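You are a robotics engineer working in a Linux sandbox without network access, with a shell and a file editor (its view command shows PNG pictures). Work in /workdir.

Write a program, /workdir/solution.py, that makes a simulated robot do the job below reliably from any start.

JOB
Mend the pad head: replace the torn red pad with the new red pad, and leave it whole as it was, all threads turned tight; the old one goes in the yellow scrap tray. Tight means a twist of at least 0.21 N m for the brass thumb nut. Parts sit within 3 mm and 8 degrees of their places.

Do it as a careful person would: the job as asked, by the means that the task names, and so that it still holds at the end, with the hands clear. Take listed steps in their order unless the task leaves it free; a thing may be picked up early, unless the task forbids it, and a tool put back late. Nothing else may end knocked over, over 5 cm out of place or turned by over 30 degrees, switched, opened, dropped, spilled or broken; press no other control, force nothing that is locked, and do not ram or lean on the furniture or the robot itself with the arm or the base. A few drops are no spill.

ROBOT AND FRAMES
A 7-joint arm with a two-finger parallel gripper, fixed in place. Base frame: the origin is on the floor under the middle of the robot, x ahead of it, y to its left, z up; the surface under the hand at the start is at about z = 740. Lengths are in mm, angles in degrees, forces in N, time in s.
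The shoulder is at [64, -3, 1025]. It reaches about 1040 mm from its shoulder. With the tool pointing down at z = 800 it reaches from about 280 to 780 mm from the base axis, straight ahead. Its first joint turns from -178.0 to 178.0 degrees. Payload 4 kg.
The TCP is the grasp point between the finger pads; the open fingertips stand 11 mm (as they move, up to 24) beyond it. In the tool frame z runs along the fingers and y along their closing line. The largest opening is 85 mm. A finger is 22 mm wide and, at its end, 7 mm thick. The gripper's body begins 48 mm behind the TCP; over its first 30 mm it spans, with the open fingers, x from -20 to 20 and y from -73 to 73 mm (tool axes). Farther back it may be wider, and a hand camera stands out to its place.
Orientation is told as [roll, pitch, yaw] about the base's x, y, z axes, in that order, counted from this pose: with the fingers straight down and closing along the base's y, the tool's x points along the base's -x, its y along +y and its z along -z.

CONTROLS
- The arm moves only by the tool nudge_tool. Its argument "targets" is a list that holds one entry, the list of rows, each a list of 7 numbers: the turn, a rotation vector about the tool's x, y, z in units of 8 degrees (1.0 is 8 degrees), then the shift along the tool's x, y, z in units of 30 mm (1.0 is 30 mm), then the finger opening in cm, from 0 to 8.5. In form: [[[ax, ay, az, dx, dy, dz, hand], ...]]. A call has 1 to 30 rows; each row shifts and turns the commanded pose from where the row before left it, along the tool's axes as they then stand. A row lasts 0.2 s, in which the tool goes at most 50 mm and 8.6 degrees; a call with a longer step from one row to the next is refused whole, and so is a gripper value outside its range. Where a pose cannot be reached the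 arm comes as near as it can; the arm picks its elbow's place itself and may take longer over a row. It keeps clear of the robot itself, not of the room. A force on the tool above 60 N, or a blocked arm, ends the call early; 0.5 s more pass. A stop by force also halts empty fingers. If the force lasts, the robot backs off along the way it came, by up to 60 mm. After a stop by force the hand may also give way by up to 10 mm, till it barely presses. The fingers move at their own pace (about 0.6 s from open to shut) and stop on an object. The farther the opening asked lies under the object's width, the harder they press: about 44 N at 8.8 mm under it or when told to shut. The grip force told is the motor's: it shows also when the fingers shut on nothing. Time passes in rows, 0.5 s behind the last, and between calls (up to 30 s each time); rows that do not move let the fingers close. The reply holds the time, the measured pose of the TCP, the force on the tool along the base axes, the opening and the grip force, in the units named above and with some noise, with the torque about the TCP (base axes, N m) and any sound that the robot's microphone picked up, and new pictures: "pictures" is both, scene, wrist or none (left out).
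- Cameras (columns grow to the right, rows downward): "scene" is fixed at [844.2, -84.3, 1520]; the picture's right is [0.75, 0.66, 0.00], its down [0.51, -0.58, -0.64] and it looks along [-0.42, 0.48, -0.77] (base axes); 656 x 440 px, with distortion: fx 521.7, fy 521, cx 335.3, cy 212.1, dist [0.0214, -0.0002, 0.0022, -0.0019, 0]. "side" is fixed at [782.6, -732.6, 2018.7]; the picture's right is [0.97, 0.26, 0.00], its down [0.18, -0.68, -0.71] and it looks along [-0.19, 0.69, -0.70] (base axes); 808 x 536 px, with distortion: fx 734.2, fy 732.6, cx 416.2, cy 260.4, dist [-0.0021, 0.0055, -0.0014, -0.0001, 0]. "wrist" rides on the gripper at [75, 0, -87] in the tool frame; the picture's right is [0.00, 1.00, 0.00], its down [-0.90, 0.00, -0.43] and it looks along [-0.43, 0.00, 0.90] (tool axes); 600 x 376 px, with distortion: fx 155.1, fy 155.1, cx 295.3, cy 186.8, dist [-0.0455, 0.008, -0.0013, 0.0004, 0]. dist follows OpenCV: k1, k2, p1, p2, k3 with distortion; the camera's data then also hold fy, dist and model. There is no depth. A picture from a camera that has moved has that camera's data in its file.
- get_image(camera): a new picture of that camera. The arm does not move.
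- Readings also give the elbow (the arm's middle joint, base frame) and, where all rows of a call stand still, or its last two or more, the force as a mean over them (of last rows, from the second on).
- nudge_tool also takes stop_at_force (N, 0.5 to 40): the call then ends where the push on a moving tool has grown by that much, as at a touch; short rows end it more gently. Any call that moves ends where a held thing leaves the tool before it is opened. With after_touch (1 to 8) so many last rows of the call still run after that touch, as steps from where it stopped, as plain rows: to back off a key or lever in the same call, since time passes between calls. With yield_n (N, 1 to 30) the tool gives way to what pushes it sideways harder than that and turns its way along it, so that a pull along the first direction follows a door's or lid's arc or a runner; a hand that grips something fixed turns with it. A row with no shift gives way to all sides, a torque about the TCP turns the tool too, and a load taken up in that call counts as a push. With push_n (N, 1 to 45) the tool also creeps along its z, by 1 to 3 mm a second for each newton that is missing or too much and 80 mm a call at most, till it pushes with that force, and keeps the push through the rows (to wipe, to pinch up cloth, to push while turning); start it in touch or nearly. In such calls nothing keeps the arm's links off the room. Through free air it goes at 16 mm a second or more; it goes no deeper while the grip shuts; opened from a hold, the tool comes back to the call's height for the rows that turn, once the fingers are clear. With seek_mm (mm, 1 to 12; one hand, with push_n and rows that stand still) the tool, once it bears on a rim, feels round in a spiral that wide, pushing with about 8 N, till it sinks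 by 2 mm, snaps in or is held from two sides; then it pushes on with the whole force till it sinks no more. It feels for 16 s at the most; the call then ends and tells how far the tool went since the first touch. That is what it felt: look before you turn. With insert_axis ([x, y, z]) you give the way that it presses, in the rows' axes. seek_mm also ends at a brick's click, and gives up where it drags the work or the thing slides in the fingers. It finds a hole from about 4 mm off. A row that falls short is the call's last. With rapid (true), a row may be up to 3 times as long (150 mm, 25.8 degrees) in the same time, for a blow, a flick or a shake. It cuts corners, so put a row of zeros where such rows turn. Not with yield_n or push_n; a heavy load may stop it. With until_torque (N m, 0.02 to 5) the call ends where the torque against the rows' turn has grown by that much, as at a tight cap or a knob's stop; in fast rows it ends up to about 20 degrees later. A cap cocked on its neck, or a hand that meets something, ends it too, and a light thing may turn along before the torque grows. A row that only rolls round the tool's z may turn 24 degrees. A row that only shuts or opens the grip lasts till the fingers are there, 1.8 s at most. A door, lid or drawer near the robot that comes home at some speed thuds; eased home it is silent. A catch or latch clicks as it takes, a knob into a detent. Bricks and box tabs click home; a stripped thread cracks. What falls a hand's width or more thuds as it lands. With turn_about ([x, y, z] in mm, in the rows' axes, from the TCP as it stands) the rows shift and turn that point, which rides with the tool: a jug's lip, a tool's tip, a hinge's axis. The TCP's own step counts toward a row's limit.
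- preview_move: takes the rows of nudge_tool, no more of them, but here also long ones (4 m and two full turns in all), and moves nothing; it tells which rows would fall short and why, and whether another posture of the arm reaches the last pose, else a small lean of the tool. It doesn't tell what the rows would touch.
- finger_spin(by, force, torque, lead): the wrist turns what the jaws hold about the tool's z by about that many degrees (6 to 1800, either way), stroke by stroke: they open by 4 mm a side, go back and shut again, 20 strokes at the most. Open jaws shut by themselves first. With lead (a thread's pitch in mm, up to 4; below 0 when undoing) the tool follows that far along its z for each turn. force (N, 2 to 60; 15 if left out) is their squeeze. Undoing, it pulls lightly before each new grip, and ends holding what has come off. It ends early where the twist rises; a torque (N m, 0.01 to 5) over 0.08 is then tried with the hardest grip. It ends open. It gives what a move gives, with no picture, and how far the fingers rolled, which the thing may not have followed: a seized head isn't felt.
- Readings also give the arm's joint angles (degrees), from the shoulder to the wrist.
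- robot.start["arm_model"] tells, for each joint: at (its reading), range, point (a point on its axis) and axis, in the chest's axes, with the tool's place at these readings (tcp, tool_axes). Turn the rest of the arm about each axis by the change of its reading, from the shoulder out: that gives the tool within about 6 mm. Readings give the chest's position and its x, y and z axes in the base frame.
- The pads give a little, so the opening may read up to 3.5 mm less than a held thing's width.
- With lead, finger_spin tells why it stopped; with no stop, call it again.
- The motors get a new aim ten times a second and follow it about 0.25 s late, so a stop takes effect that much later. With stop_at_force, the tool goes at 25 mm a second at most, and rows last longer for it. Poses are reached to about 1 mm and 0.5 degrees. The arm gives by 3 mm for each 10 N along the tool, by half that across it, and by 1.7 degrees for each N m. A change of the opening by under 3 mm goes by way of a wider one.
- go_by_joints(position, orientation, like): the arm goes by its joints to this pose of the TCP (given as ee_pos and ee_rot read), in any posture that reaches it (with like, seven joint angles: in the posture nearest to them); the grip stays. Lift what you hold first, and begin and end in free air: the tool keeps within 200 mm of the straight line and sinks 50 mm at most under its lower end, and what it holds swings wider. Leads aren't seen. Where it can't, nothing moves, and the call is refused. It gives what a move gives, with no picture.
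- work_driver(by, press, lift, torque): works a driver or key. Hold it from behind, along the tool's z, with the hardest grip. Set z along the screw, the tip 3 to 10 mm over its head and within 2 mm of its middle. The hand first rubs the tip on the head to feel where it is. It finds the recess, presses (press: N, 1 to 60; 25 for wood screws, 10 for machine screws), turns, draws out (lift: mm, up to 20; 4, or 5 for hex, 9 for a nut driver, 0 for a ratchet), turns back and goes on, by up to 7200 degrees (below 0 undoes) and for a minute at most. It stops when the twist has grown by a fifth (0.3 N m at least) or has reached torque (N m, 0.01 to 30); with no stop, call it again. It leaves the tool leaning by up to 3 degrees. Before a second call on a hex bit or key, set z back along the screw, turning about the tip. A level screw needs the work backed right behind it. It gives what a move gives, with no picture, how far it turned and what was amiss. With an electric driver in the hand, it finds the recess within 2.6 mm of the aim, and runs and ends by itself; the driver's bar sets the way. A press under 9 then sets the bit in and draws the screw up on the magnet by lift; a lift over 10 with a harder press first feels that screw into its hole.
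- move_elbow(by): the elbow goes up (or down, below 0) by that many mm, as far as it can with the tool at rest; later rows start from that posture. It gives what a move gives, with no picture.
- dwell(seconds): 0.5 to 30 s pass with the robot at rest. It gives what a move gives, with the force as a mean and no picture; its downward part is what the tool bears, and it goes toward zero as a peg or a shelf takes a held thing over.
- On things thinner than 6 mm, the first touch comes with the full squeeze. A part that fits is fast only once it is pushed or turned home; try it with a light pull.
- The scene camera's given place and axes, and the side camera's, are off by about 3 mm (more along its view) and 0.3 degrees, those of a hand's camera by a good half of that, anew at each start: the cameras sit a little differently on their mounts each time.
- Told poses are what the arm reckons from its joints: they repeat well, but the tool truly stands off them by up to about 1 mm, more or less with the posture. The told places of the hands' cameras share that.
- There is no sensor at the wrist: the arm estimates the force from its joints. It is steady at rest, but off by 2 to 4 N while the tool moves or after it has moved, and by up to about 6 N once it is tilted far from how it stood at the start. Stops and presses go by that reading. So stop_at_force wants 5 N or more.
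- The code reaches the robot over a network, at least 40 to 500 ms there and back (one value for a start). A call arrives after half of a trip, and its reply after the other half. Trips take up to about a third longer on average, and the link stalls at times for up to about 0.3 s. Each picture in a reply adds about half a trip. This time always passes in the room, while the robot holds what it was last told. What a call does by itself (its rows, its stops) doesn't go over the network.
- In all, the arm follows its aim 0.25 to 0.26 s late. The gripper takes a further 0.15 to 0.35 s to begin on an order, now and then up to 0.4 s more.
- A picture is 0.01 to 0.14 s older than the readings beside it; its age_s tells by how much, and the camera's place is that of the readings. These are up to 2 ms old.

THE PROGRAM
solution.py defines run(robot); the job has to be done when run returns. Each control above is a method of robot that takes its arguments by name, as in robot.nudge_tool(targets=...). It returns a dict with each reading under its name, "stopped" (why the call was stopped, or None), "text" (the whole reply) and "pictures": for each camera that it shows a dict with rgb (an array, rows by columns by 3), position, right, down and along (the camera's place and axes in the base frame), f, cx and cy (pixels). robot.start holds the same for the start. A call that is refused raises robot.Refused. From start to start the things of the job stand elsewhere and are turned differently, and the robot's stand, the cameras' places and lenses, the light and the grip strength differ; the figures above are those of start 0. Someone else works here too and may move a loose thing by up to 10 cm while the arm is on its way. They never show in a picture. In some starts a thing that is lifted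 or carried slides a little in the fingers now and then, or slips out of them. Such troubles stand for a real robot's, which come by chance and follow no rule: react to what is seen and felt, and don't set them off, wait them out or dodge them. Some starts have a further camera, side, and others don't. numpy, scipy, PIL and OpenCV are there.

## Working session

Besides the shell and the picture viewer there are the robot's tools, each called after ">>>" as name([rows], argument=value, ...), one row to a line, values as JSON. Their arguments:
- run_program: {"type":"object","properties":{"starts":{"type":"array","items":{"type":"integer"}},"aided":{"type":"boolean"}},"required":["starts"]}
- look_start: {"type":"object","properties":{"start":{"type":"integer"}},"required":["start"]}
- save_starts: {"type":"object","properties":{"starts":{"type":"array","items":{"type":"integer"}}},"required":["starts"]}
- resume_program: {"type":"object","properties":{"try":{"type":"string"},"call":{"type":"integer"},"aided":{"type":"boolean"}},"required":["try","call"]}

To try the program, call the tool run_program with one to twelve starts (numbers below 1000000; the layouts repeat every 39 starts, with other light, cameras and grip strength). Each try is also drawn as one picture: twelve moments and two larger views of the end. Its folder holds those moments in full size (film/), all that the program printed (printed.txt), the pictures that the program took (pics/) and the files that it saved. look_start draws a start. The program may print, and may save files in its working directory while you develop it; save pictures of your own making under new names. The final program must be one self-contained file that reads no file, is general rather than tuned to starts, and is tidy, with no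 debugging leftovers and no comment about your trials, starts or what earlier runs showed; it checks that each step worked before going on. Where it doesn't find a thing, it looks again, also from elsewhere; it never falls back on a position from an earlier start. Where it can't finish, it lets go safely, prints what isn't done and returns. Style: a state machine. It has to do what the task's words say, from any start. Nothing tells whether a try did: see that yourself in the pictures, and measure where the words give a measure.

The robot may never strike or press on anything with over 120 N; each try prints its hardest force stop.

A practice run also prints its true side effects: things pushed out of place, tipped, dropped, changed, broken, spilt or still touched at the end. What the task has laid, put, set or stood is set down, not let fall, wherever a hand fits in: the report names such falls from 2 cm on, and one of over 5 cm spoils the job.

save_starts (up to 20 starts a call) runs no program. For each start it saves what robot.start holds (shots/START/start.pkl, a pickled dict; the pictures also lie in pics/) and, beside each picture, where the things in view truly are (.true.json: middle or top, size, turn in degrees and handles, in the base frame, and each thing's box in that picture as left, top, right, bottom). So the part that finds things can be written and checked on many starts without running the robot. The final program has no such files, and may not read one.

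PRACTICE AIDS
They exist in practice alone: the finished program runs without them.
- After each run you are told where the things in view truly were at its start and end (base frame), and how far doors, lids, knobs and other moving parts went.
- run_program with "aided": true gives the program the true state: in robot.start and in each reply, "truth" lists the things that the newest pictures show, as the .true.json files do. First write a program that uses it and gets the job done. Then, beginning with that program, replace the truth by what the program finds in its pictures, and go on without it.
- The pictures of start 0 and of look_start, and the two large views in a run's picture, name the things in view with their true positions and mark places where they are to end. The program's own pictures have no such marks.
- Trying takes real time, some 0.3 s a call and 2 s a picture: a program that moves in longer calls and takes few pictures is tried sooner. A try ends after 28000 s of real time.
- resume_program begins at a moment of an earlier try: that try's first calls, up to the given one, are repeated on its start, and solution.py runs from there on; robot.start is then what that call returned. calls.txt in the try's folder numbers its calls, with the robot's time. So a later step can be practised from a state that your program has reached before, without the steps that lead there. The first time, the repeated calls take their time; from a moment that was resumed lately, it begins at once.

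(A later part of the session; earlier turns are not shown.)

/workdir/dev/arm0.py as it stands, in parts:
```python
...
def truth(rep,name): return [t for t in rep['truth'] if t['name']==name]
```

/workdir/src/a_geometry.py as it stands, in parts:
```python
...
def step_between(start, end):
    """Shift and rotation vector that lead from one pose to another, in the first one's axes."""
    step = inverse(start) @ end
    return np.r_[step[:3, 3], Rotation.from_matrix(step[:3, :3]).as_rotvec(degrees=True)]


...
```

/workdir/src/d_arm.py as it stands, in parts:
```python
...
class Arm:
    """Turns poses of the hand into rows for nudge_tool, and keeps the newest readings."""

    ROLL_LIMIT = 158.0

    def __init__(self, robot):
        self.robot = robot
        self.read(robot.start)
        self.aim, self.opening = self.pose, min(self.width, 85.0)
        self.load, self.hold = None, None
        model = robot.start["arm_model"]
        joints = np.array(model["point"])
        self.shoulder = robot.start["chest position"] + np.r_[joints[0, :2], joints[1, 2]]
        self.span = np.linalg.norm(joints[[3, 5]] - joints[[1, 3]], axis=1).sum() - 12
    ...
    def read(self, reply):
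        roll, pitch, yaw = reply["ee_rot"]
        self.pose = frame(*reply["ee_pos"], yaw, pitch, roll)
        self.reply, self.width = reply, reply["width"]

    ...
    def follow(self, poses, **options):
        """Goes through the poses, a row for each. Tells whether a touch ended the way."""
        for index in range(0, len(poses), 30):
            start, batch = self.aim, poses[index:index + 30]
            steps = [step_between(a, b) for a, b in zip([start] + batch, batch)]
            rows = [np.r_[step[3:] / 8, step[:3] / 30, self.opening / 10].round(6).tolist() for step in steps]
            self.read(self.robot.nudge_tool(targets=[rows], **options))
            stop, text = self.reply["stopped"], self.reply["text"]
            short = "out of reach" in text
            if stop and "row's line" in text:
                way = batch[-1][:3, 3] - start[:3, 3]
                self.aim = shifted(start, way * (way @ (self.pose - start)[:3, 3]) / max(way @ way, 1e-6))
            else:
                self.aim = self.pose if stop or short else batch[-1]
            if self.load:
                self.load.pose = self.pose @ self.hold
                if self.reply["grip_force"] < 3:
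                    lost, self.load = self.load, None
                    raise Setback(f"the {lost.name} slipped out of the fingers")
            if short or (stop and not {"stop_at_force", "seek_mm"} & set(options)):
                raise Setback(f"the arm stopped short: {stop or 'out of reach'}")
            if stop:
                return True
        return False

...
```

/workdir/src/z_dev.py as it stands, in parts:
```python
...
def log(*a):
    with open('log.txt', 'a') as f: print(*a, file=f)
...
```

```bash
        """The pose of a part that lies near the given one, and how much of its outline bears that out."""
        finder = self.bench.finder(part.shape, views, part)
        spots = spots_round(near[:3, 3], 50 + finder.size / 2, 5)
        spins = range(0, 90, 15) if part.shape is PAD else (0,)
        guesses = [near] + [guess @ frame(yaw=spin) for guess in (finder.search(spots), finder.search(spots, True))
                            for spin in spins]
        fits = []
        for guess in guesses:
            pose, support, _ = fit_edges(part.shape, views, guess, TUMBLED)
            flat = self.bench.lies_flat(pose)
            if flat:
                pose, support, _ = fit_edges(part.shape, views, levelled(pose, self.bench.table), FLAT)
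            quality = finder.quality(pose)
            fits.append((support + 0.5 * quality + 0.05 * flat, pose, support * (quality > 0.1)))
        _, pose, support = max(fits, key=lambda fit: fit[0])
        return part.twin_near(pose, part.pose), support

    def check_hold(self):
        """Looks at the held part, and notes how it lies if it has slid in the fingers."""
        arm, part = self.arm, self.arm.load
        view = self.eyes.wrist(hide_load=False)
        pose, support, _ = fit_edges(part.shape, [view], part.pose, IN_HAND, spans=(3, 2, 1.5))
        if support < 0.6:
            guess = Finder(part.shape, [view], [], self.bench.table).polish(part.pose[None], True)
            fits = [fit_edges(part.shape, [view], start, IN_HAND, spans=(10, 6, 4, 2.5, 1.5))
                    for start in (part.pose, guess)]
            pose = max([(pose, support + 0.1)] + fits, key=lambda fit: fit[1])[0]
        points = np.vstack([np.zeros((1, 3)), match_edges(view, part.shape, part.pose, 1)[0]])
        moved = view.project(place(pose, points)) - view.project(place(part.pose, points))
        if np.percentile(np.linalg.norm(moved, axis=1), 70) > 1.0:
            arm.hold, self.true_hold = inverse(arm.pose) @ pose, False

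    def take(self, part, grip):
        """Closes the fingers on a part and makes sure that they have it."""
        arm = self.arm
        arm.set_fingers(grip.width - grip.squeeze)
        if arm.reply["grip_force"] < 3 or not -4 < arm.width - grip.width < 3:
            raise Setback(f"the fingers didn't close on the {part.name}")

    def let_go(self):
        arm, part = self.arm, self.part
        arm.load = None
        arm.set_fingers(max(arm.width, arm.opening) + 14)
        arm.move(arm.aim @ frame(z=part.height + 8), 12)

    def set_down(self, pose):
        """Lowers the held part till it bears, and lets it go. Tells whether it bore where expected."""
        arm = self.arm
        goal = pose @ inverse(arm.hold)
        arm.move(raised(goal, 22))
        if not (arm.feel(raised(goal, 5)) or arm.feel(raised(goal, -15), 6, 1.5)):
            raise Setback(f"nothing bears the {self.part.name}")
        as_expected = abs(arm.pose[2, 3] - goal[2, 3]) < 3
        self.let_go()
        return as_expected

    def is_threaded(self, part):
        offset = step_between(part.seat, part.pose)
        return part.shape is NUT and np.hypot(*offset[:2]) < 3 and offset[2] < THREAD_START - PLATE_TOP + 2.5

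    def wound(self, nut, roll):
        """The hand's pose on a nut that sits on its stud, with the last joint at the given angle."""
        pose = raised(nut.seat, nut.pose[2, 3] - nut.seat[2, 3]) @ grasp_offset(NUT.grips[0])
        return pose @ frame(yaw=roll - self.arm.roll_at(pose))

    def finish_move(self):
        self.moves.pop(0)
        return State.NEXT

    # ------------------------------------------------------------ getting to know the bench

    def survey(self):
        arm, bench = self.arm, self.bench
        bench.things.clear()
        views = [self.eyes.wrist()] + self.eyes.fixed()

        def find(name, shape, spots, least, **options):
            finder = bench.finder(shape, views)
            pose = finder.search(spots, **options)
            if finder.quality(pose) < least:
                raise Setback(f"the {name} isn't seen")
            return bench.add(name, shape, pose)

        head = bench.head = find("pad head", HEAD, spots_round(arm.shoulder, 900), 0.15)
        head.pose = head.twin_near(head.pose, frame(yaw=arm.swing(head.pose) - 90))
        centre, facing = head.pose[:3, 3], yaw_of(head.pose)
        offsets = sorted([(-220, -100), (130, -100)], key=lambda o: distance(head.pose @ frame(*o), arm.pose))
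        views += self.look(centre, *offsets, height=230 + 15 * self.tries)
        self.tray = find("scrap tray", TRAY, spots_round(centre, 550), 0.4)
        leaflet = find("leaflet", LEAFLET, spots_round(centre, 550), -1, yaws=(facing - 60, facing + 60))
        leaflet.pose, support, _ = fit_edges(LEAFLET, views, leaflet.pose, (15, 15, 0, 0, 0, 4),
                                             spans=(16, 12, 8, 5, 3))
        if bench.finder(LEAFLET, views, leaflet).quality(leaflet.pose) < 0.5:
            bench.things.remove(leaflet)
        self.new_pad = find("new pad", PAD, spots_round(centre, 600), 0.15)
        bench.map_free_room(views)
        return State.MEASURE

    def measure(self):
        """Finds the head's height by touching a nut, then its place and the wrist camera's own
        error from views with the hand turned both ways."""
        arm, bench, head = self.arm, self.bench, self.bench.head
        views = self.look(head.pose[:3, 3], (130, 0), (-85, 0))
        head.pose = fit_edges(HEAD, views, head.pose, (8, 8, 4, 0, 0, 3), spans=(9, 6, 4, 2))[0]
        touch = head.pose @ frame(STUDS[0], 0, PLATE_TOP + 16 + finger_reach(10))
        self.travel(raised(touch, 30), 10)
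        arm.settle(raised(touch, 12), 1)
        if not arm.feel(raised(touch, -10), 6, 1.2) or abs(arm.pose[2, 3] - touch[2, 3]) > 8:
            raise Setback("the nut isn't felt where it is seen")
        arm.follow([arm.aim])
        bench.set_table(head.pose[2, 3] + arm.pose[2, 3] - touch[2, 3])
        head.pose = levelled(head.pose, bench.table)
        arm.move(raised(touch, 30))
        for yaw, along, across in ((0, 0, 0), (0, 0, -75), (180, 0, 75), (180, -85, 0), (180, 0, 0), (180, 130, 0)):
            self.travel(head.pose @ frame(yaw=yaw) @ frame(along, across, 98), 85)
            views.append(self.eyes.wrist())
        head.pose, support, correction = fit_edges(HEAD, views, head.pose, (4, 4, 0, 0, 0, 2),
                                                   (2, 2, 3, 0.17, 0.17, 0.17), (7, 5, 3, 2, 1.5))
        if support < 0.55:
            raise Setback("the pad head doesn't look as it should")
        self.eyes.correction = correction
        return State.PLAN

    def plan(self):
        bench, head = self.bench, self.bench.head.pose
        self.cover = bench.add("dust cover", COVER, head @ frame(z=PLATE_TOP))
        self.plate = bench.add("clamp plate", PLATE, head @ frame(z=PLATE_SEAT))
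        self.nuts = [bench.add("thumb nut", NUT, head @ frame(x, 0, PLATE_TOP)) for x in STUDS]
        self.pads = [bench.add("pad", PAD, head @ frame(x, 0, PAD_SEAT)) for x in POCKETS]
        self.torn_pad = self.pads[0]
        self.torn_pad.name = "torn pad"
        for part in (self.plate, self.cover, *self.nuts):
            part.spot = bench.find_spot(part, inverse(grasp_offset(part.shape.grips[0])))
        layers = [self.cover, *self.nuts, self.plate]
        self.moves = ([(part, State.PARK) for part in layers] + [(self.torn_pad, State.SCRAP)]
                      + [(part, State.FIT) for part in [self.new_pad] + layers[::-1]])
        return State.NEXT

    def next(self):
        self.tries = self.regrips = 0
        if not self.moves:
            return State.RETREAT
        return {self.torn_pad: State.FIND_TORN, self.new_pad: State.LOCATE}.get(self.part, State.PICK)

    def find_torn(self):
        """Sees which pocket of the open head holds the red pad."""
        views = self.look(self.bench.head.pose[:3, 3], (60, 0))
        seats = np.array([pad.seat for pad in self.pads])
        redness = Finder(PAD, views, [], self.bench.table).rate(seats)
        for pad, seat in zip(self.pads, seats[np.argsort(-redness)]):
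            pad.pose = pad.seat = seat
        self.new_pad.seat = self.torn_pad.seat
        return State.PICK

    def locate(self):
        """Looks for the part where it was last known, then ever more widely."""
        part, bench = self.part, self.bench
        guess = part.pose
        for radius in (0, 200, 600):
            if radius:
                centre = (part if radius < 300 else bench.head).pose[:3, 3]
                views = self.look(centre, (50 - radius / 2, -80), (50 + radius / 3, -20), height=220)
                views += self.eyes.fixed()
                self.review(views)
                finder = bench.finder(part.shape, views, part)
                guess = max((finder.search(spots_round(centre, radius), tumbled) for tumbled in (False, True)),
                            key=finder.quality)
            pose, support = self.pinpoint(part, self.look_closely(guess), guess)
            if support > 0.3 and np.linalg.norm((pose - guess)[:2, 3]) > 45:
                pose, support = self.pinpoint(part, self.look_closely(pose), pose)
            if support > 0.5:
                part.pose = pose
                return State.PICK
        self.tries += 2
        raise Setback(f"the {part.name} isn't seen")

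    # ------------------------------------------------------------ taking a part up

    def pick(self):
        arm, bench, part = self.arm, self.bench, self.part
        if self.is_threaded(part):
            return State.UNSCREW
        grasp = bench.best_grasp(part)
        standoff = frame(z=part.height - grasp.grip.tips + 14)
        self.travel(part.pose @ grasp.offset @ standoff, grasp.opening)
        if part.pose is not part.seat:
            pose, support, _ = fit_edges(part.shape, [self.eyes.wrist()], part.pose, FLAT)
            if support < 0.45 or distance(pose, part.pose) > 6:
                raise Setback(f"the {part.name} isn't where it was")
            part.pose = pose
        goal = part.pose @ grasp.offset
        arm.trim()
        arm.settle(goal @ standoff @ frame(z=-6), 1)
        if arm.feel(goal @ frame(z=2)):
            raise Setback(f"the fingers met something at the {part.name}")
        arm.follow([arm.aim])
        arm.trim()
        arm.move(goal)
        self.take(part, grasp.grip)
        flat = bench.lies_flat(part.pose)
        if flat:
            part.pose = fit_edges(part.shape, [self.eyes.wrist()], part.pose, FLAT, spans=(3, 2, 1.5))[0]
        if part.shape.symmetry > 2:
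            part.pose = part.twin_near(part.pose, arm.pose)
        arm.load, arm.hold = part, inverse(arm.pose) @ part.pose
        self.true_hold = flat and grasp.grip.squares and np.linalg.norm(grasp.offset[:2, 3]) < 1
        return State.LIFT

    def unscrew(self):
        """Undoes a nut stroke by stroke, till it follows a light pull."""
        arm, nut, grip = self.arm, self.part, NUT.grips[0]
        goal = self.wound(nut, -STROKE / 2)
        self.travel(raised(goal, 28), LOOSE_JAWS + 6)
        arm.trim()
        if arm.feel(raised(goal, 2)):
            raise Setback("the fingers met something at the nut")
        arm.settle(goal)
        self.take(nut, grip)
        for _ in range(14):
            arm.stroke(grip.width - grip.squeeze, STROKE, LEAD * STROKE / 360)
            rest, height = arm.aim, arm.pose[2, 3]
            nut.pose = arm.pose @ inverse(grasp_offset(grip))
            arm.move(raised(rest, 2.5))
            if arm.pose[2, 3] > height + 1.3:
                arm.load, arm.hold = nut, inverse(grasp_offset(grip))
                self.true_hold = False
                return State.LIFT
            arm.move(rest)
            arm.stroke(LOOSE_JAWS, -STROKE)
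        raise Setback("the nut doesn't come off")

    def lift(self):
        arm, part = self.arm, self.part
        if arm.feel(raised(arm.aim, part.shape.entry + 14), 16, 3):
            arm.move(raised(arm.aim, -1))
            self.let_go()
            raise Setback(f"the {part.name} is stuck")
        if self.destination is State.FIT and not self.true_hold and self.regrips < 4:
            return State.PARK
        return self.destination

    # ------------------------------------------------------------ putting a part down

    def park(self):
        """Puts the held part by on the table, for later or to take it up better."""
        arm, bench, part = self.arm, self.bench, self.part
        self.check_hold()
        for _ in range(3):
            spot = part.spot = bench.find_spot(part, arm.hold)
            self.travel(raised(spot @ inverse(arm.hold), 48))
            self.check_hold()
            self.review([self.eyes.wrist()] + self.eyes.fixed())
            part.spot = bench.find_spot(part, arm.hold)
            if np.abs(step_between(spot, part.spot)).max() < 8:
                break
        else:
            raise Setback(f"there is no free place for the {part.name}")
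        if not self.set_down(part.spot):
            raise Setback(f"the {part.name} didn't come to rest as expected")
        part.pose = levelled(part.pose, bench.table)
        if self.destination is State.PARK:
            return self.finish_move()
        self.regrips += 1
        return State.PICK

    def scrap(self):
        arm, bench, part, tray = self.arm, self.bench, self.part, self.tray
        views = self.eyes.fixed() + self.look(tray.pose[:3, 3], (40, -70), (110, 0), height=115)
        self.review(views)
        finder = bench.finder(TRAY, views, tray)
        tray.pose = finder.polish(tray.pose[None])
        if finder.quality(tray.pose) < 0.5:
            raise Setback("the scrap tray isn't seen")
        self.check_hold()
        pose = bench.find_tray_place(tray, part, arm.hold)
        self.travel(raised(pose @ inverse(arm.hold), 46))
        if bench.finder(TRAY, [self.eyes.wrist()], tray).quality(tray.pose) < 0.6:
            raise Setback("the scrap tray isn't where it was")
        self.set_down(pose)
        finder = bench.finder(PAD, self.look(pose[:3, 3], (0, 0), (90, 0)), part)
        part.pose = finder.polish(levelled(pose, bench.table + TRAY_FLOOR)[None], True)
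        middle = place(inverse(tray.pose) @ part.pose, [(0, 0, 20)])[0]
        if finder.quality(part.pose) < 0.15 or (np.abs(middle) > (55, 40, 36)).any():
            raise Setback("the torn pad isn't seen in the tray")
        return self.finish_move()

    def fit(self):
        """Lowers the held part into its place, feeling round for it if it bears on the rim."""
        arm, part = self.arm, self.part
        seat = raised(part.seat, THREAD_START - PLATE_TOP) if part.shape is NUT else part.seat
        goal = seat @ inverse(arm.hold)
        entry = part.shape.entry
        self.travel(raised(goal, 44 if part in (self.plate, self.cover) else 20))
        self.check_hold()
        if not self.true_hold and self.regrips < 4:
            return State.PARK
        goal = seat @ inverse(arm.hold)
        arm.trim()
        arm.settle(raised(goal, arm.pose[2, 3] - goal[2, 3] - 3), 1)
        if arm.feel(raised(goal, entry + 8)):
            raise Setback(f"the {part.name} met something over its place")

        def is_home():
            arm.follow([arm.aim])
            return arm.pose[2, 3] - goal[2, 3] < 1.4

        for _ in range(2):
            for height in (7, 5, 3.5, 2.5, 2, 1.5):
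                arm.move(raised(goal, entry + height))
                if arm.trim() and height < 4:
                    break
            arm.feel(raised(goal, entry - 3), 5, 0.8) or arm.feel(raised(goal, -3), 6, 1.2)
            if not is_home():
                arm.follow([arm.aim] * 3, push_n=8, seek_mm=3)
            if is_home():
                break
        else:
            arm.move(raised(goal, entry + 20), 5)
            raise Setback(f"the {part.name} doesn't go into its place")
        if part.shape is NUT:
            return State.SCREW
        self.let_go()
        return State.CHECK

    def screw(self):
        """Spins the nut down most of its thread, with a grip that would slip before it does harm."""
        arm, nut, grip = self.arm, self.part, NUT.grips[0]
        arm.load = None
        arm.set_fingers(LOOSE_JAWS)
        travel = THREAD_START - PLATE_TOP
        nut.pose = raised(nut.seat, travel)
        arm.stroke(LOOSE_JAWS, STROKE / 2 - arm.roll_at(arm.aim))
        arm.settle(self.wound(nut, STROKE / 2), 3)
        sink = LEAD * STROKE / 360
        for count in range(int(travel / sink) - 1):
            push = 1.5 if count == 0 else 0.0
            if push:
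                self.take(nut, grip)
                arm.move(raised(arm.aim, -push))
            arm.stroke(grip.width - 5.5, -STROKE, -sink)
            arm.stroke(LOOSE_JAWS, STROKE, push)
            nut.pose = raised(nut.pose, -sink)
        return State.TIGHTEN

    def tighten(self):
        arm, nut = self.arm, self.part
        arm.stroke(LOOSE_JAWS, 60 - arm.roll_at(arm.aim))
        for _ in range(4):
            nut.pose = raised(nut.seat, 1.5)
            arm.settle(self.wound(nut, arm.roll_at(arm.aim)), 3)
            arm.read(self.robot.finger_spin(by=720, force=20, torque=TIGHT_TWIST, lead=LEAD))
            arm.aim, arm.opening = arm.pose, arm.width
            tight = "torque asked" in arm.reply["text"]
            if tight:
                break
        nut.pose = nut.seat
        arm.move(raised(arm.aim, 30), 12)
        if not tight:
            raise Setback("the nut doesn't get tight")
        return State.CHECK

    def check(self):
        """Sees from three sides whether the part sits in its place."""
        part = self.part
        pose, support, _ = fit_edges(part.shape, self.look_closely(part.seat), part.seat, (2, 2, 2, 2, 2, 2),
                                     spans=(4, 2.5, 1.5))
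        offset = step_between(part.seat, pose)
        if support < 0.4 or np.linalg.norm(offset[:3]) > 2 or tilt_of(pose) > 3:
            raise Setback(f"the {part.name} doesn't sit in its place")
        part.pose, part.spot = part.seat, None
        return self.finish_move()

    # ------------------------------------------------------------ trouble, and the end

    def recover(self):
        arm = self.arm
        if self.moves is None:
            arm.move(raised(arm.aim, max(self.bench.table + 280 - arm.aim[2, 3], 0)))
            swing = arm.swing(arm.aim) + (25 * self.tries if self.tries % 2 else -25 * self.tries)
            arm.move(frame(*arm.shoulder[:2], arm.aim[2, 3], swing) @ frame(420, yaw=-90))
            return State.SURVEY if self.tries < 6 else State.GIVE_UP
        if arm.load:
            arm.feel(raised(arm.aim, 20), 16)
            return State.PARK
        arm.set_fingers(arm.width + 20)
        arm.feel(arm.aim @ frame(z=30), 16)
        return State.LOCATE

    def give_up(self):
        """Sets down whatever is held, on a free place if there is one."""
        arm = self.arm
        if arm.load:
            try:
                self.travel(raised(self.bench.find_spot(arm.load, arm.hold) @ inverse(arm.hold), 30))
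            finally:
                arm.feel(raised(arm.aim, self.bench.table - arm.aim[2, 3]), 6, 2)
                self.let_go()
        return State.RETREAT

    def retreat(self):
        arm = self.arm
        arm.feel(raised(arm.aim, 20), 16)
        if self.moves is not None:
            self.travel(self.bench.viewpoint(self.bench.head.pose[:3, 3], 0, -150, 250), 85)
        return State.END


def run(robot):
    Job(robot).run()
EOF
cat > src/z_dev.py <<'EOF'


# ================= development logging (not part of the final file)
import pickle, time, traceback, base64, zlib
np.set_printoptions(precision=2, suppress=True, linewidth=250)
_LOG = []
def log(*a):
    with open('log.txt', 'a') as f: print(*a, file=f)
def six(p): return np.r_[p[:3, 3], Rotation.from_matrix(p[:3, :3]).as_euler('ZYX', degrees=True)]
_STD = ('time_s','ee_pos','ee_rot','ft_force','wrist_torque','width','grip_force','joint angles','elbow','chest position','chest axes','mean force','truth')
class Spy:
    def __init__(s, robot, n=0): s.r = robot; s.start = robot.start; s.Refused = robot.Refused; s.n = n; s.truth = []; s.pics = 0
    def __getattr__(s, name):
        def call(**kw):
            try: rep = getattr(s.r, name)(**kw)
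            except Exception as e:
                s.n += 1; log(f'  #{s.n} {name} REFUSED {e}'); raise
            s.n += 1
            ex = ' | '.join(l for l in rep['text'].split('\n') if not l.startswith('joints allow') and l.split(':')[0] not in _STD)[:260]
            k = {a: b for a, b in kw.items() if a != 'targets'}
            if 'ee_pos' in rep:
                j = rep['joint angles']
                log(f"  #{s.n} {name[:5]}{len(kw['targets'][0]) if 'targets' in kw else ''} {k or ''} t{rep['time_s']} p{rep['ee_pos']} r{rep['ee_rot']} F{rep.get('mean force', rep['ft_force'])} Tz{rep['wrist_torque'][2]} w{rep['width']} g{rep['grip_force']} j3 {j[2]} j7 {j[6]} {ex}")
            else: log(f'  #{s.n} {name} {k}')
            if rep.get('truth'): s.truth = rep['truth']
            return rep
        return call
_fit = fit_edges
def fit_edges(shape, views, pose, *a, **k):
    out = _fit(shape, views, pose, *a, **k)
    name = [n for n, v in globals().items() if v is shape][0]
    log(f'    fit {name} n{len(views)} sup {out[1]:.2f} step {step_between(pose, out[0])} -> {six(out[0])}' + (f' cam {step_between(np.eye(4), out[2])}' if len(a) > 1 else ''))
    return out
_q = Finder.quality
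def _quality(s, pose):
    q = _q(s, pose); log(f'    quality {[n for n, v in globals().items() if v is s.shape][0]} {q:.2f} {six(pose)}'); return q
Finder.quality = _quality
_bg = Bench.best_grasp
def _best(s, part):
    g = _bg(s, part); log(f'    grasp {g.grip} {six(g.offset)} open {g.opening}'); return g
Bench.best_grasp = _best
_ch = Job.check_hold
def _check(s):
    h = s.arm.hold; _ch(s)
    if s.arm.hold is not h: log(f'    SLID {s.part.name} {step_between(h, s.arm.hold)}'); _LOG.append(f'slid {s.part.name}')
Job.check_hold = _check
_SHAPES = dict(PAD=PAD, NUT=NUT, PLATE=PLATE, COVER=COVER, HEAD=HEAD, TRAY=TRAY, LEAFLET=LEAFLET)
def _dump(job, state):
    things = job.bench.things
    def enc(v):
        if isinstance(v, Thing): return ('T', things.index(v)) if v in things else None
        if isinstance(v, State): return ('S', v.name)
        if isinstance(v, Shape): return ('H', [n for n, x in _SHAPES.items() if x is v][0])
        if isinstance(v, (list, tuple)): return ('L', [enc(x) for x in v])
        return v
    def d(o): return {k: enc(v) for k, v in vars(o).items() if k not in ('robot', 'arm', 'eyes', 'bench', 'reply')}
    return dict(state=state, n=job.robot.n, job=d(job), arm=d(job.arm), eyes=d(job.eyes), bench=d(job.bench), things=[d(t) for t in things])
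def _load(robot, s):
    things = [Thing.__new__(Thing) for _ in s['things']]
    def dec(v):
        if isinstance(v, tuple): return {'T': lambda x: things[x], 'S': lambda x: State[x], 'H': lambda x: _SHAPES[x], 'L': lambda x: [dec(y) for y in x]}[v[0]](v[1])
        return v
    def mk(o, d): vars(o).update({k: dec(v) for k, v in d.items()}); return o
    for t, d in zip(things, s['things']): mk(t, d)
    job, arm, eyes, bench = (mk(c.__new__(c), s[k]) for c, k in ((Job, 'job'), (Arm, 'arm'), (Eyes, 'eyes'), (Bench, 'bench')))
    job.robot = arm.robot = robot; job.arm = eyes.arm = bench.arm = arm; job.eyes = eyes; job.bench = bench; arm.read(robot.start)
    return job
def _wrap(name):
    f = getattr(Job, name.lower())
    def g(s):
        part = s.part.name if s.moves else ''
        log(f"== {name} {part} call {s.robot.n} t {s.arm.reply['time_s']} cpu {time.process_time():.0f}")
        with open('states.pkl', 'ab') as fh: pickle.dump(zlib.compress(pickle.dumps(_dump(s, name))), fh)
        if STOP_AT and STOP_AT(s, name): return State.END
        try: return f(s)
        except (Setback, s.robot.Refused) as e:
            log(f'!! {name}: {e}'); _LOG.append(f'{name}#{s.robot.n}: {e}'); raise
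    setattr(Job, name.lower(), g)
for _s in State:
    if _s is not State.END: _wrap(_s.name)
RESUME = None
STOP_AT = None
def run(robot):
    try:
        if RESUME:
            s = pickle.loads(zlib.decompress(base64.b64decode(RESUME))); _load(Spy(robot, s['n']), s).run(State[s['state']])
        else: Job(Spy(robot)).run()
    except Exception:
        log(traceback.format_exc()); print(traceback.format_exc()[-700:])
    print('; '.join(_LOG)[:700])
EOF
cat > build.py <<'EOF'
"""build.py final | dev [extra.py ...] [resume RUN CALL]"""
import sys,glob,pickle,zlib,base64
s=''.join(open(f).read() for f in sorted(glob.glob('/workdir/src/[a-y]_*.py')))
a=sys.argv[1:]
if a[0]=='dev':
    s+=open('/workdir/src/z_dev.py').read()
    if 'resume' in a:
        k=a.index('resume'); f=open(f'/workdir/runs/{a[k+1]}/states.pkl','rb'); blob=None
        try:
            while True:
                b=pickle.load(f); st=pickle.loads(zlib.decompress(b))
                if st['n']==int(a[k+2]) and blob is None: blob=b; print('resume at',st['state'])
        except EOFError: pass
        s+=f'RESUME = {base64.b64encode(blob)!r}\n'
    for x in a[1:]:
        if x.endswith('.py'): s+=open(x).read()
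open('/workdir/solution.py','w').write(s); compile(s,'solution.py','exec'); print(len(s.split('\n')),'lines')
EOF
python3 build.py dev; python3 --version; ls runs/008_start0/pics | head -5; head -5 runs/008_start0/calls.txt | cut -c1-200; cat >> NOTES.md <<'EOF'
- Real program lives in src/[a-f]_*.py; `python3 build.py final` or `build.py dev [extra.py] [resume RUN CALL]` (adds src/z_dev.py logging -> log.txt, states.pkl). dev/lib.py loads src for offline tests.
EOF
```

```text
1422 lines
Python 3.13.15
103_wrist.json
103_wrist.png
106_wrist.json
106_wrist.png
108_wrist.json
1 2.0 s nudge_tool
2 3.7 s nudge_tool
3 9.5 s nudge_tool
4 11.2 s dwell
5 12.6 s nudge_tool
```

```bash
cd /workdir && python3 - <<'EOF'
p='/workdir/src/d_arm.py'; s=open(p).read()
s=s.replace("steps = [step_between(a, b) for a, b","steps = [step_between(a, b) * self.TOOL_SIGNS for a, b").replace("    ROLL_LIMIT = 158.0\n","    ROLL_LIMIT = 158.0\n    TOOL_SIGNS = np.array([-1, 1, -1, -1, 1, -1])\n")
open(p,'w').write(s)
p='/workdir/src/z_dev.py'; s=open(p).read()
s=s.replace("            if rep.get('truth'): s.truth = rep['truth']\n","""            for t in rep.get('truth') or []:
                line = f"{t['name']} {t.get('centre', t.get('top'))} yaw {t.get('yaw')} tilt {t.get('tilt')} z {t.get('foot_top_z')}"
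                if line not in s.truth: s.truth.append(line); log('      T', line)
""")
open(p,'w').write(s)
EOF
python3 build.py dev
```

```text
1425 lines
```

>>> run_program(starts=[0,1,12], aided=true)

```text
start 0: the program ran to its end; ended at 1115 s after 481 calls; force stops 0; side effects: none; picture: runs/009_start0/film.png
truly, at the start (base frame, mm): blue printing pad middle [433.0, 501.0, 783.0], turned -45.0 degrees; new red pad middle [312.0, 651.0, 761.0], turned -171.0 degrees; white printing pad middle [500.0, 433.0, 783.0], turned -45.0 degrees; clamp plate middle [467.0, 467.0, 777.0], turned -45.0 degrees; dust cover middle [467.0, 467.0, 796.0], turned -45.0 degrees; brass thumb nut middle [392.0, 541.0, 788.0], turned -45.0 degrees; brass thumb nut middle [541.0, 393.0, 788.0], turned -45.0 degrees; torn red pad middle [467.0, 467.0, 783.0], turned -45.0 degrees; yellow scrap tray top [620.0, 212.0, 744.0], turned -23.0 degrees; pad head middle [467.0, 467.0, 771.0], turned -45.0 degrees
truly, at the end (base frame, mm): blue printing pad middle [432.0, 501.0, 783.0], turned -45.0 degrees; new red pad middle [466.0, 467.0, 783.0], turned 135.0 degrees; white printing pad middle [501.0, 433.0, 783.0], turned -45.0 degrees; clamp plate middle [466.0, 467.0, 777.0], turned -45.0 degrees; dust cover middle [466.0, 467.0, 796.0], turned -45.0 degrees; brass thumb nut middle [392.0, 541.0, 788.0], turned -2.0 degrees; brass thumb nut middle [541.0, 393.0, 788.0], turned 6.0 degrees; torn red pad middle [625.0, 209.0, 765.0], turned -45.0 degrees; yellow scrap tray top [620.0, 212.0, 744.0], turned -23.0 degrees; pad head middle [466.0, 467.0, 771.0], turned -45.0 degrees; scrap tray middle [620.0, 212.0, 760.0], turned -23.0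 degrees
Done: the new pad is in, both nuts are tight, the cover is on, the torn pad is in the tray.
slid dust cover; slid thumb nut; slid thumb nut; LIFT#150: the clamp plate slipped out of the fingers; slid clamp plate; slid torn pad; FIT#220: the new pad slipped out of the fingers; slid new pad; LIFT#314: the thumb nut slipped out of the fingers; slid dust cover

start 1: the program ran to its end; ended at 58 s after 25 calls; force stops 0; side effects: none; picture: runs/009_start1/film.png
truly, at the start (base frame, mm): blue printing pad middle [574.0, 430.0, 783.0], turned -45.0 degrees; new red pad middle [375.0, 461.0, 761.0], turned -174.0 degrees; white printing pad middle [642.0, 362.0, 783.0], turned -45.0 degrees; clamp plate middle [608.0, 396.0, 777.0], turned -45.0 degrees; dust cover middle [608.0, 396.0, 796.0], turned -45.0 degrees; brass thumb nut middle [534.0, 470.0, 788.0], turned -45.0 degrees; brass thumb nut middle [682.0, 322.0, 788.0], turned -45.0 degrees; torn red pad middle [608.0, 396.0, 783.0], turned -45.0 degrees; yellow scrap tray top [733.0, 168.0, 744.0], turned -11.0 degrees; scrap tray middle [733.0, 168.0, 760.0], turned -11.0 degrees; pad head middle [608.0, 396.0, 771.0], turned -45.0 degrees
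truly, at the end (base frame, mm): blue printing pad middle [574.0, 430.0, 783.0], turned -45.0 degrees; new red pad middle [375.0, 461.0, 761.0], turned -174.0 degrees; white printing pad middle [642.0, 362.0, 783.0], turned -45.0 degrees; clamp plate middle [608.0, 396.0, 777.0], turned -45.0 degrees; dust cover middle [608.0, 396.0, 796.0], turned -45.0 degrees; brass thumb nut middle [534.0, 470.0, 788.0], turned -45.0 degrees; brass thumb nut middle [682.0, 322.0, 788.0], turned -45.0 degrees; torn red pad middle [608.0, 396.0, 783.0], turned -45.0 degrees; yellow scrap tray top [733.0, 168.0, 744.0], turned -11.0 degrees; scrap tray middle [733.0, 168.0, 760.0], turned -11.0 degrees
Not done: nothing was taken apart, because the arm stopped short: out of reach.
MEASURE#8: the arm stopped short: out of reach; RECOVER#9: the arm stopped short: out of reach; RECOVER#10: the arm stopped short: out of reach; RECOVER#11: the arm stopped short: out of reach; RECOVER#12: the arm stopped short: out of reach; RECOVER#13: the arm stopped short: out of reach; RECOVER#14: the arm stopped short: out of reach; RECOVER#16: the arm stopped short: out of reach; RECOVER#18: the arm stopped short: out of reach; RECOVER#20: the arm stopped short: out of reach; RECOVER#22: the arm stopped short: out of reach

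start 12: the program ran to its end; ended at 1158 s after 497 calls; force stops 0; side effects: none; picture: runs/009_start12/film.png
truly, at the start (base frame, mm): blue printing pad middle [433.0, 430.0, 783.0], turned -45.0 degrees; new red pad middle [276.0, 560.0, 761.0], turned -7.0 degrees; white printing pad middle [501.0, 362.0, 783.0], turned -45.0 degrees; clamp plate middle [467.0, 396.0, 777.0], turned -45.0 degrees; dust cover middle [467.0, 396.0, 796.0], turned -45.0 degrees; brass thumb nut middle [392.0, 470.0, 788.0], turned -45.0 degrees; brass thumb nut middle [541.0, 322.0, 788.0], turned -45.0 degrees; torn red pad middle [467.0, 396.0, 783.0], turned -45.0 degrees; yellow scrap tray top [609.0, 207.0, 744.0], turned -62.0 degrees; pad head middle [467.0, 396.0, 771.0], turned -45.0 degrees; leaflet middle [467.0, 624.0, 873.0], turned -46.0 degrees
truly, at the end (base frame, mm): blue printing pad middle [433.0, 430.0, 783.0], turned -45.0 degrees; new red pad middle [467.0, 396.0, 783.0], turned -45.0 degrees; white printing pad middle [501.0, 362.0, 783.0], turned -45.0 degrees; clamp plate middle [467.0, 397.0, 777.0], turned -45.0 degrees; dust cover middle [467.0, 396.0, 796.0], turned -45.0 degrees; brass thumb nut middle [393.0, 470.0, 788.0], turned -23.0 degrees; brass thumb nut middle [541.0, 322.0, 788.0], turned -9.0 degrees; torn red pad middle [611.0, 203.0, 765.0], turned -45.0 degrees; yellow scrap tray top [609.0, 207.0, 744.0], turned -62.0 degrees; pad head middle [467.0, 396.0, 771.0], turned -45.0 degrees; scrap tray middle [609.0, 207.0, 760.0], turned -62.0 degrees; leaflet middle [467.0, 624.0, 873.0], turned -46.0 degrees
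Done: the new pad is in, both nuts are tight, the cover is on, the torn pad is in the tray.
slid dust cover; PARK#39: the dust cover slipped out of the fingers; PICK#47: the hand finds no room to take the dust cover; PICK#55: the hand finds no room to take the dust cover; PICK#63: the hand finds no room to take the dust cover; PICK#71: the hand finds no room to take the dust cover; PICK#79: the hand finds no room to take the dust cover; PICK#87: the hand finds no room to take the dust cover; PICK#95: the hand finds no room to take the dust cover; PICK#103: the hand finds no room to take the dust cover; slid dust cover; slid thumb nut; PARK#235: the clamp plate slipped out of the fingers; slid torn pad
```

```bash
cd /workdir; ls; wc -l src/*.py; ls runs
```

```text
build.py
dev
dump.py
dump.txt
dump2.py
pics
runs
shots
solution.py
src
start0
  110 src/a_geometry.py
  158 src/b_shapes.py
  252 src/c_vision.py
  146 src/d_arm.py
  167 src/e_bench.py
  499 src/f_job.py
   92 src/z_dev.py
 1424 total
003_start0
004_start0
005_start0
006_start0
007_start1
007_start10
007_start11
007_start12
007_start2
007_start3
007_start4
007_start5
007_start6
007_start7
007_start8
007_start9
008_start0
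009_start0
009_start1
009_start12
```

```bash
cd /workdir; cat src/a_geometry.py src/b_shapes.py
```

```text
"""Mend the pad head: swap its torn red pad for the new one and close it up again.

Lengths are in mm, angles in degrees and forces in N. A pose is a 4x4 matrix in the base
frame. A thing's own frame lies in the middle of its underside, z up and x along its length.
The hand's frame lies at the TCP, z toward the wrist and y along the closing line.
"""
import copy
import enum
import functools
import itertools
from dataclasses import dataclass

import cv2
import numpy as np
from scipy.optimize import least_squares
from scipy.spatial.transform import Rotation


# ---------------------------------------------------------------- geometry

def frame(x=0.0, y=0.0, z=0.0, yaw=0.0, pitch=0.0, roll=0.0):
    pose = np.eye(4)
    pose[:3, :3] = Rotation.from_euler("ZYX", [yaw, pitch, roll], degrees=True).as_matrix()
    pose[:3, 3] = x, y, z
    return pose


def motion(steps):
    """Poses for steps given as shift and rotation vector (..., 6)."""
    steps = np.asarray(steps, float)
    poses = np.tile(np.eye(4), steps.shape[:-1] + (1, 1))
    poses[..., :3, :3] = Rotation.from_rotvec(steps[..., 3:], degrees=True).as_matrix()
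    poses[..., :3, 3] = steps[..., :3]
    return poses


def step_between(start, end):
    """Shift and rotation vector that lead from one pose to another, in the first one's axes."""
    step = inverse(start) @ end
    return np.r_[step[:3, 3], Rotation.from_matrix(step[:3, :3]).as_rotvec(degrees=True)]


def inverse(pose):
    return np.linalg.inv(pose)


def place(pose, points):
    return np.asarray(points) @ np.swapaxes(pose[..., :3, :3], -1, -2) + pose[..., None, :3, 3]


def shifted(pose, shift):
    moved = pose.copy()
    moved[:3, 3] += shift
    return moved


def raised(pose, height):
    return shifted(pose, (0, 0, height))


def distance(first, second):
    return float(np.linalg.norm(first[:3, 3] - second[:3, 3]))


def wrap(angle):
    return (angle + 180) % 360 - 180


def bearing(vector):
    return float(np.degrees(np.arctan2(vector[1], vector[0])))


def tilt_of(pose):
    return float(np.degrees(np.arccos(np.clip(pose[2, 2], -1, 1))))


def yaw_of(pose):
    """The turn about the vertical that is left when the tilt is taken out."""
    return float(np.degrees(np.arctan2(pose[1, 0] - pose[0, 1], pose[0, 0] + pose[1, 1])))


def levelled(pose, z=None):
    return frame(pose[0, 3], pose[1, 3], pose[2, 3] if z is None else z, yaw_of(pose))


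def spots_round(centre, radius, spacing=8.0):
    """A grid of places (x, y) within a circle."""
    ticks = np.arange(-radius, radius + 1, spacing)
    grid = np.array(list(itertools.product(ticks, ticks)))
    return grid[np.linalg.norm(grid, axis=1) <= radius] + centre[:2]


def block(length, width, bottom, top, x=0.0, y=0.0):
    return np.array(list(itertools.product((x - length / 2, x + length / 2),
                                           (y - width / 2, y + width / 2), (bottom, top))), float)


def lathe(profile, x=0.0, y=0.0):
    """Points on a round body whose profile is given as (diameter, height) pairs."""
    angles = np.linspace(0, 2 * np.pi, 24, endpoint=False)
    return np.array([(x + diameter / 2 * np.cos(angle), y + diameter / 2 * np.sin(angle), z)
                     for diameter, z in profile for angle in angles])


def shell(points, spacing):
    """Points spread over the faces of the box that bounds the given points."""
    low, high = points.min(0), points.max(0)
    ticks = [np.linspace(a, b, int(np.ceil((b - a) / spacing)) + 1) for a, b in zip(low, high)]
    grid = np.array(list(itertools.product(*ticks)))
    return grid[((grid == low) | (grid == high)).any(1)]


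# ---------------------------------------------------------------- the things of the job

GREEN, RED, YELLOW, BLUE, PALE, OTHER, UNSEEN = range(7)
BRIGHT, DARK = (1, 0, 0), (-1, 0, 0)
REDDISH, BLUISH, NOT_BLUE = (1, -1, 0), (-1, 0, 1), (1, 0, -1)

TABLE_GUESS = 740.0
STUDS = (-105.0, 105.0)
POCKETS = (-48.0, 0.0, 48.0)
PAD_SEAT, PLATE_SEAT, PLATE_TOP, THREAD_START = 22.0, 31.0, 40.0, 48.0
LEAD = 1.25


@dataclass
class Patch:
    """A convex body of one colour; other colours in `also` may show on or before it."""
    points: np.ndarray
    colour: int
    also: tuple = ()
    weight: float = 1.0


@dataclass
class Outline:
    """A convex body that stands out in a mix of R, G and B; without one it only hides others."""
    points: np.ndarray
    mix: tuple = None


@dataclass
class Grip:
    """A way to hold a part: its width there, the fingertips' height over its underside, how far
    the fingers are told to close beyond that width, and whether they square the part up."""
    width: float
    tips: float
    squeeze: float
    squares: bool = True


@dataclass
class Shape:
    """How a thing looks, the boxes that it fills, and how it is handled.

    `entry` is how far it sinks into its place, `lean` how far it may tip over in a fall.
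    """
    patches: list
    outlines: list
    bodies: list
    grips: tuple = ()
    symmetry: int = 2
    entry: float = 3.0
    lean: float = 45.0


DOME = lathe([(32.3, 9), (33.3, 20), (32.6, 26), (28.5, 32), (21.6, 37), (14.5, 40.5), (5, 42.8)])
PAD = Shape(
    patches=[Patch(DOME, RED, weight=2), Patch(block(42, 42, 8, 9), PALE, (RED,))],
    outlines=[Outline(DOME, REDDISH), Outline(block(41.6, 41.6, 9, 9), BRIGHT)],
    bodies=[block(42, 42, 0, 9), block(32, 32, 9, 30), block(22, 22, 30, 43)],
    grips=(Grip(42, 3.7, 7), Grip(33.5, 12.5, 5, squares=False)), symmetry=4, lean=125)

NUT = Shape(
    patches=[Patch(lathe([(30, 8), (30, 16)]), YELLOW, (PALE,))],
    outlines=[Outline(lathe([(29.7, 16)]), BRIGHT), Outline(lathe([(8.5, 16)]), DARK)],
    bodies=[block(28, 28, 0, 16)],
    grips=(Grip(30, 3.5, 9),), symmetry=24, entry=5, lean=95)

PLATE = Shape(
    patches=[Patch(block(55, 56, 0, 9, x), BLUE, (PALE,)) for x in (-95.5, 95.5)]
    + [Patch(block(136, 10, 3, 12, y=y), BLUE, (PALE,), 0.5) for y in (-23, 23)],
    outlines=[Outline(block(246.8, 56.5, 8.7, 8.7), BLUISH)]
    + [Outline(lathe([(9.5, 8.8)], x), NOT_BLUE) for x in STUDS]
    + [Outline(lathe([(36.4, 12)], x), NOT_BLUE) for x in POCKETS],
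    bodies=[block(246, 56, 0, 9), block(146, 51, 9, 12)],
    grips=(Grip(56, 1.5, 8),), entry=22)

COVER = Shape(
    patches=[Patch(block(150, 56, 28, 32), PALE, (OTHER,))],
    outlines=[Outline(block(149.2, 55.4, 31.8, 31.8), BRIGHT)],
    bodies=[block(150, 56, 0, 32)],
    grips=(Grip(56, 12, 5.5),))

HEAD = Shape(
    patches=[Patch(lathe([(30, 50), (30, 56)], x), YELLOW, (PALE,)) for x in STUDS]
    + [Patch(block(48, 56, 31, 40, x), BLUE, (YELLOW, PALE)) for x in (-99, 99)]
    + [Patch(block(292, 84, 12, 14), PALE, (BLUE, YELLOW, RED, OTHER), weight=2)],
    outlines=[Outline(block(292, 84.1, 13.6, 13.6), BRIGHT), Outline(block(246, 56, 14, 40)),
              Outline(block(150, 56, 40, 72))]
    + [Outline(face.points + (x, 0, PLATE_TOP), face.mix) for x in STUDS for face in NUT.outlines]
    + [Outline(lathe([(8, 16)], x, y), DARK) for x in (-136, 136) for y in (-30, 30)],
    bodies=[block(292, 84, 0, 14), block(246, 56, 14, 25)]
    + [block(side, side, 25, top, x) for x in STUDS for side, top in ((20, 31), (8, 53))])

TRAY_FLOOR = 4.0
TRAY = Shape(
    patches=[Patch(np.vstack([block(128, 98, 0, 0), block(152, 92, 38, 38), block(122, 122, 38, 38)]),
                   YELLOW)],
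    outlines=[],
    bodies=[block(16, 112, 0, 41, x=x) for x in (-69, 69)]
    + [block(142, 16, 0, 41, y=y) for y in (-54, 54)])

SHEET = place(frame(z=4, roll=60), block(420, 300, 0, 0, y=150))
LEAFLET = Shape(
    patches=[Patch(SHEET, PALE, (BLUE, YELLOW, RED))],
    outlines=[Outline(SHEET, BRIGHT)],
    bodies=[block(424, 156 - 0.57 * z, z, z + 12, y=78 + 0.285 * z) for z in range(0, 265, 12)],
    symmetry=1)


class Thing:
    """A thing on the table: where it is, where it belongs and where it may be put by."""

    def __init__(self, name, shape, pose):
        self.name, self.shape, self.pose = name, shape, pose
        self.seat, self.spot = pose, None
        self.skin = np.vstack([shell(body, 12) for body in shape.bodies])
        self.height = self.skin[:, 2].max()

    def gap_to(self, points, pose=None):
        """The least distance of the points from the thing; below zero if one is inside."""
        local = place(inverse(self.pose if pose is None else pose), points)[:, None]
        beyond = np.maximum(np.min(self.shape.bodies, 1) - local, local - np.max(self.shape.bodies, 1))
        return float((np.linalg.norm(np.maximum(beyond, 0), axis=-1) + np.minimum(beyond.max(-1), 0)).min())

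    def twins(self, pose):
        """All poses that look like the given one."""
        count = self.shape.symmetry
        return [pose @ frame(yaw=360 * k / count) for k in range(count)]

    def twin_near(self, pose, other):
        return max(self.twins(pose), key=lambda twin: np.trace(twin[:3, :3].T @ other[:3, :3]))


def finger_reach(opening):
    """How far the fingertips stand beyond the TCP."""
    return float(np.interp(opening, [0, 30, 42, 56, 70, 85], [24, 23.4, 22.3, 19.8, 16.2, 11]))


def finger_blocks(opening):
    tip = -finger_reach(opening)
    return [block(length, outer - inner, tip + bottom, tip + top, y=side * (opening + inner + outer) / 2)
            for side in (-1, 1)
            for length, inner, outer, bottom, top in ((22, 0, 7.5, 0, 20), (22, 0, 14, 20, 38),
                                                      (28, 8, 33, 40, 62))]


def hand_blocks(opening):
    """Boxes round the fingers, the gripper's body, the wrist and the cameras on them."""
    return finger_blocks(opening) + [
        block(40, 146, 48, 80), block(76, 100, 80, 150), block(92, 92, 150, 330),
        block(36, 40, 70, 115, x=-76), block(42, 44, 65, 115, x=51), block(40, 92, 145, 185, x=-58)]


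@functools.cache
def hand_skin(opening):
    return np.vstack([shell(body, 11 if body[0, 2] < 45 else 22) for body in hand_blocks(opening)])
```

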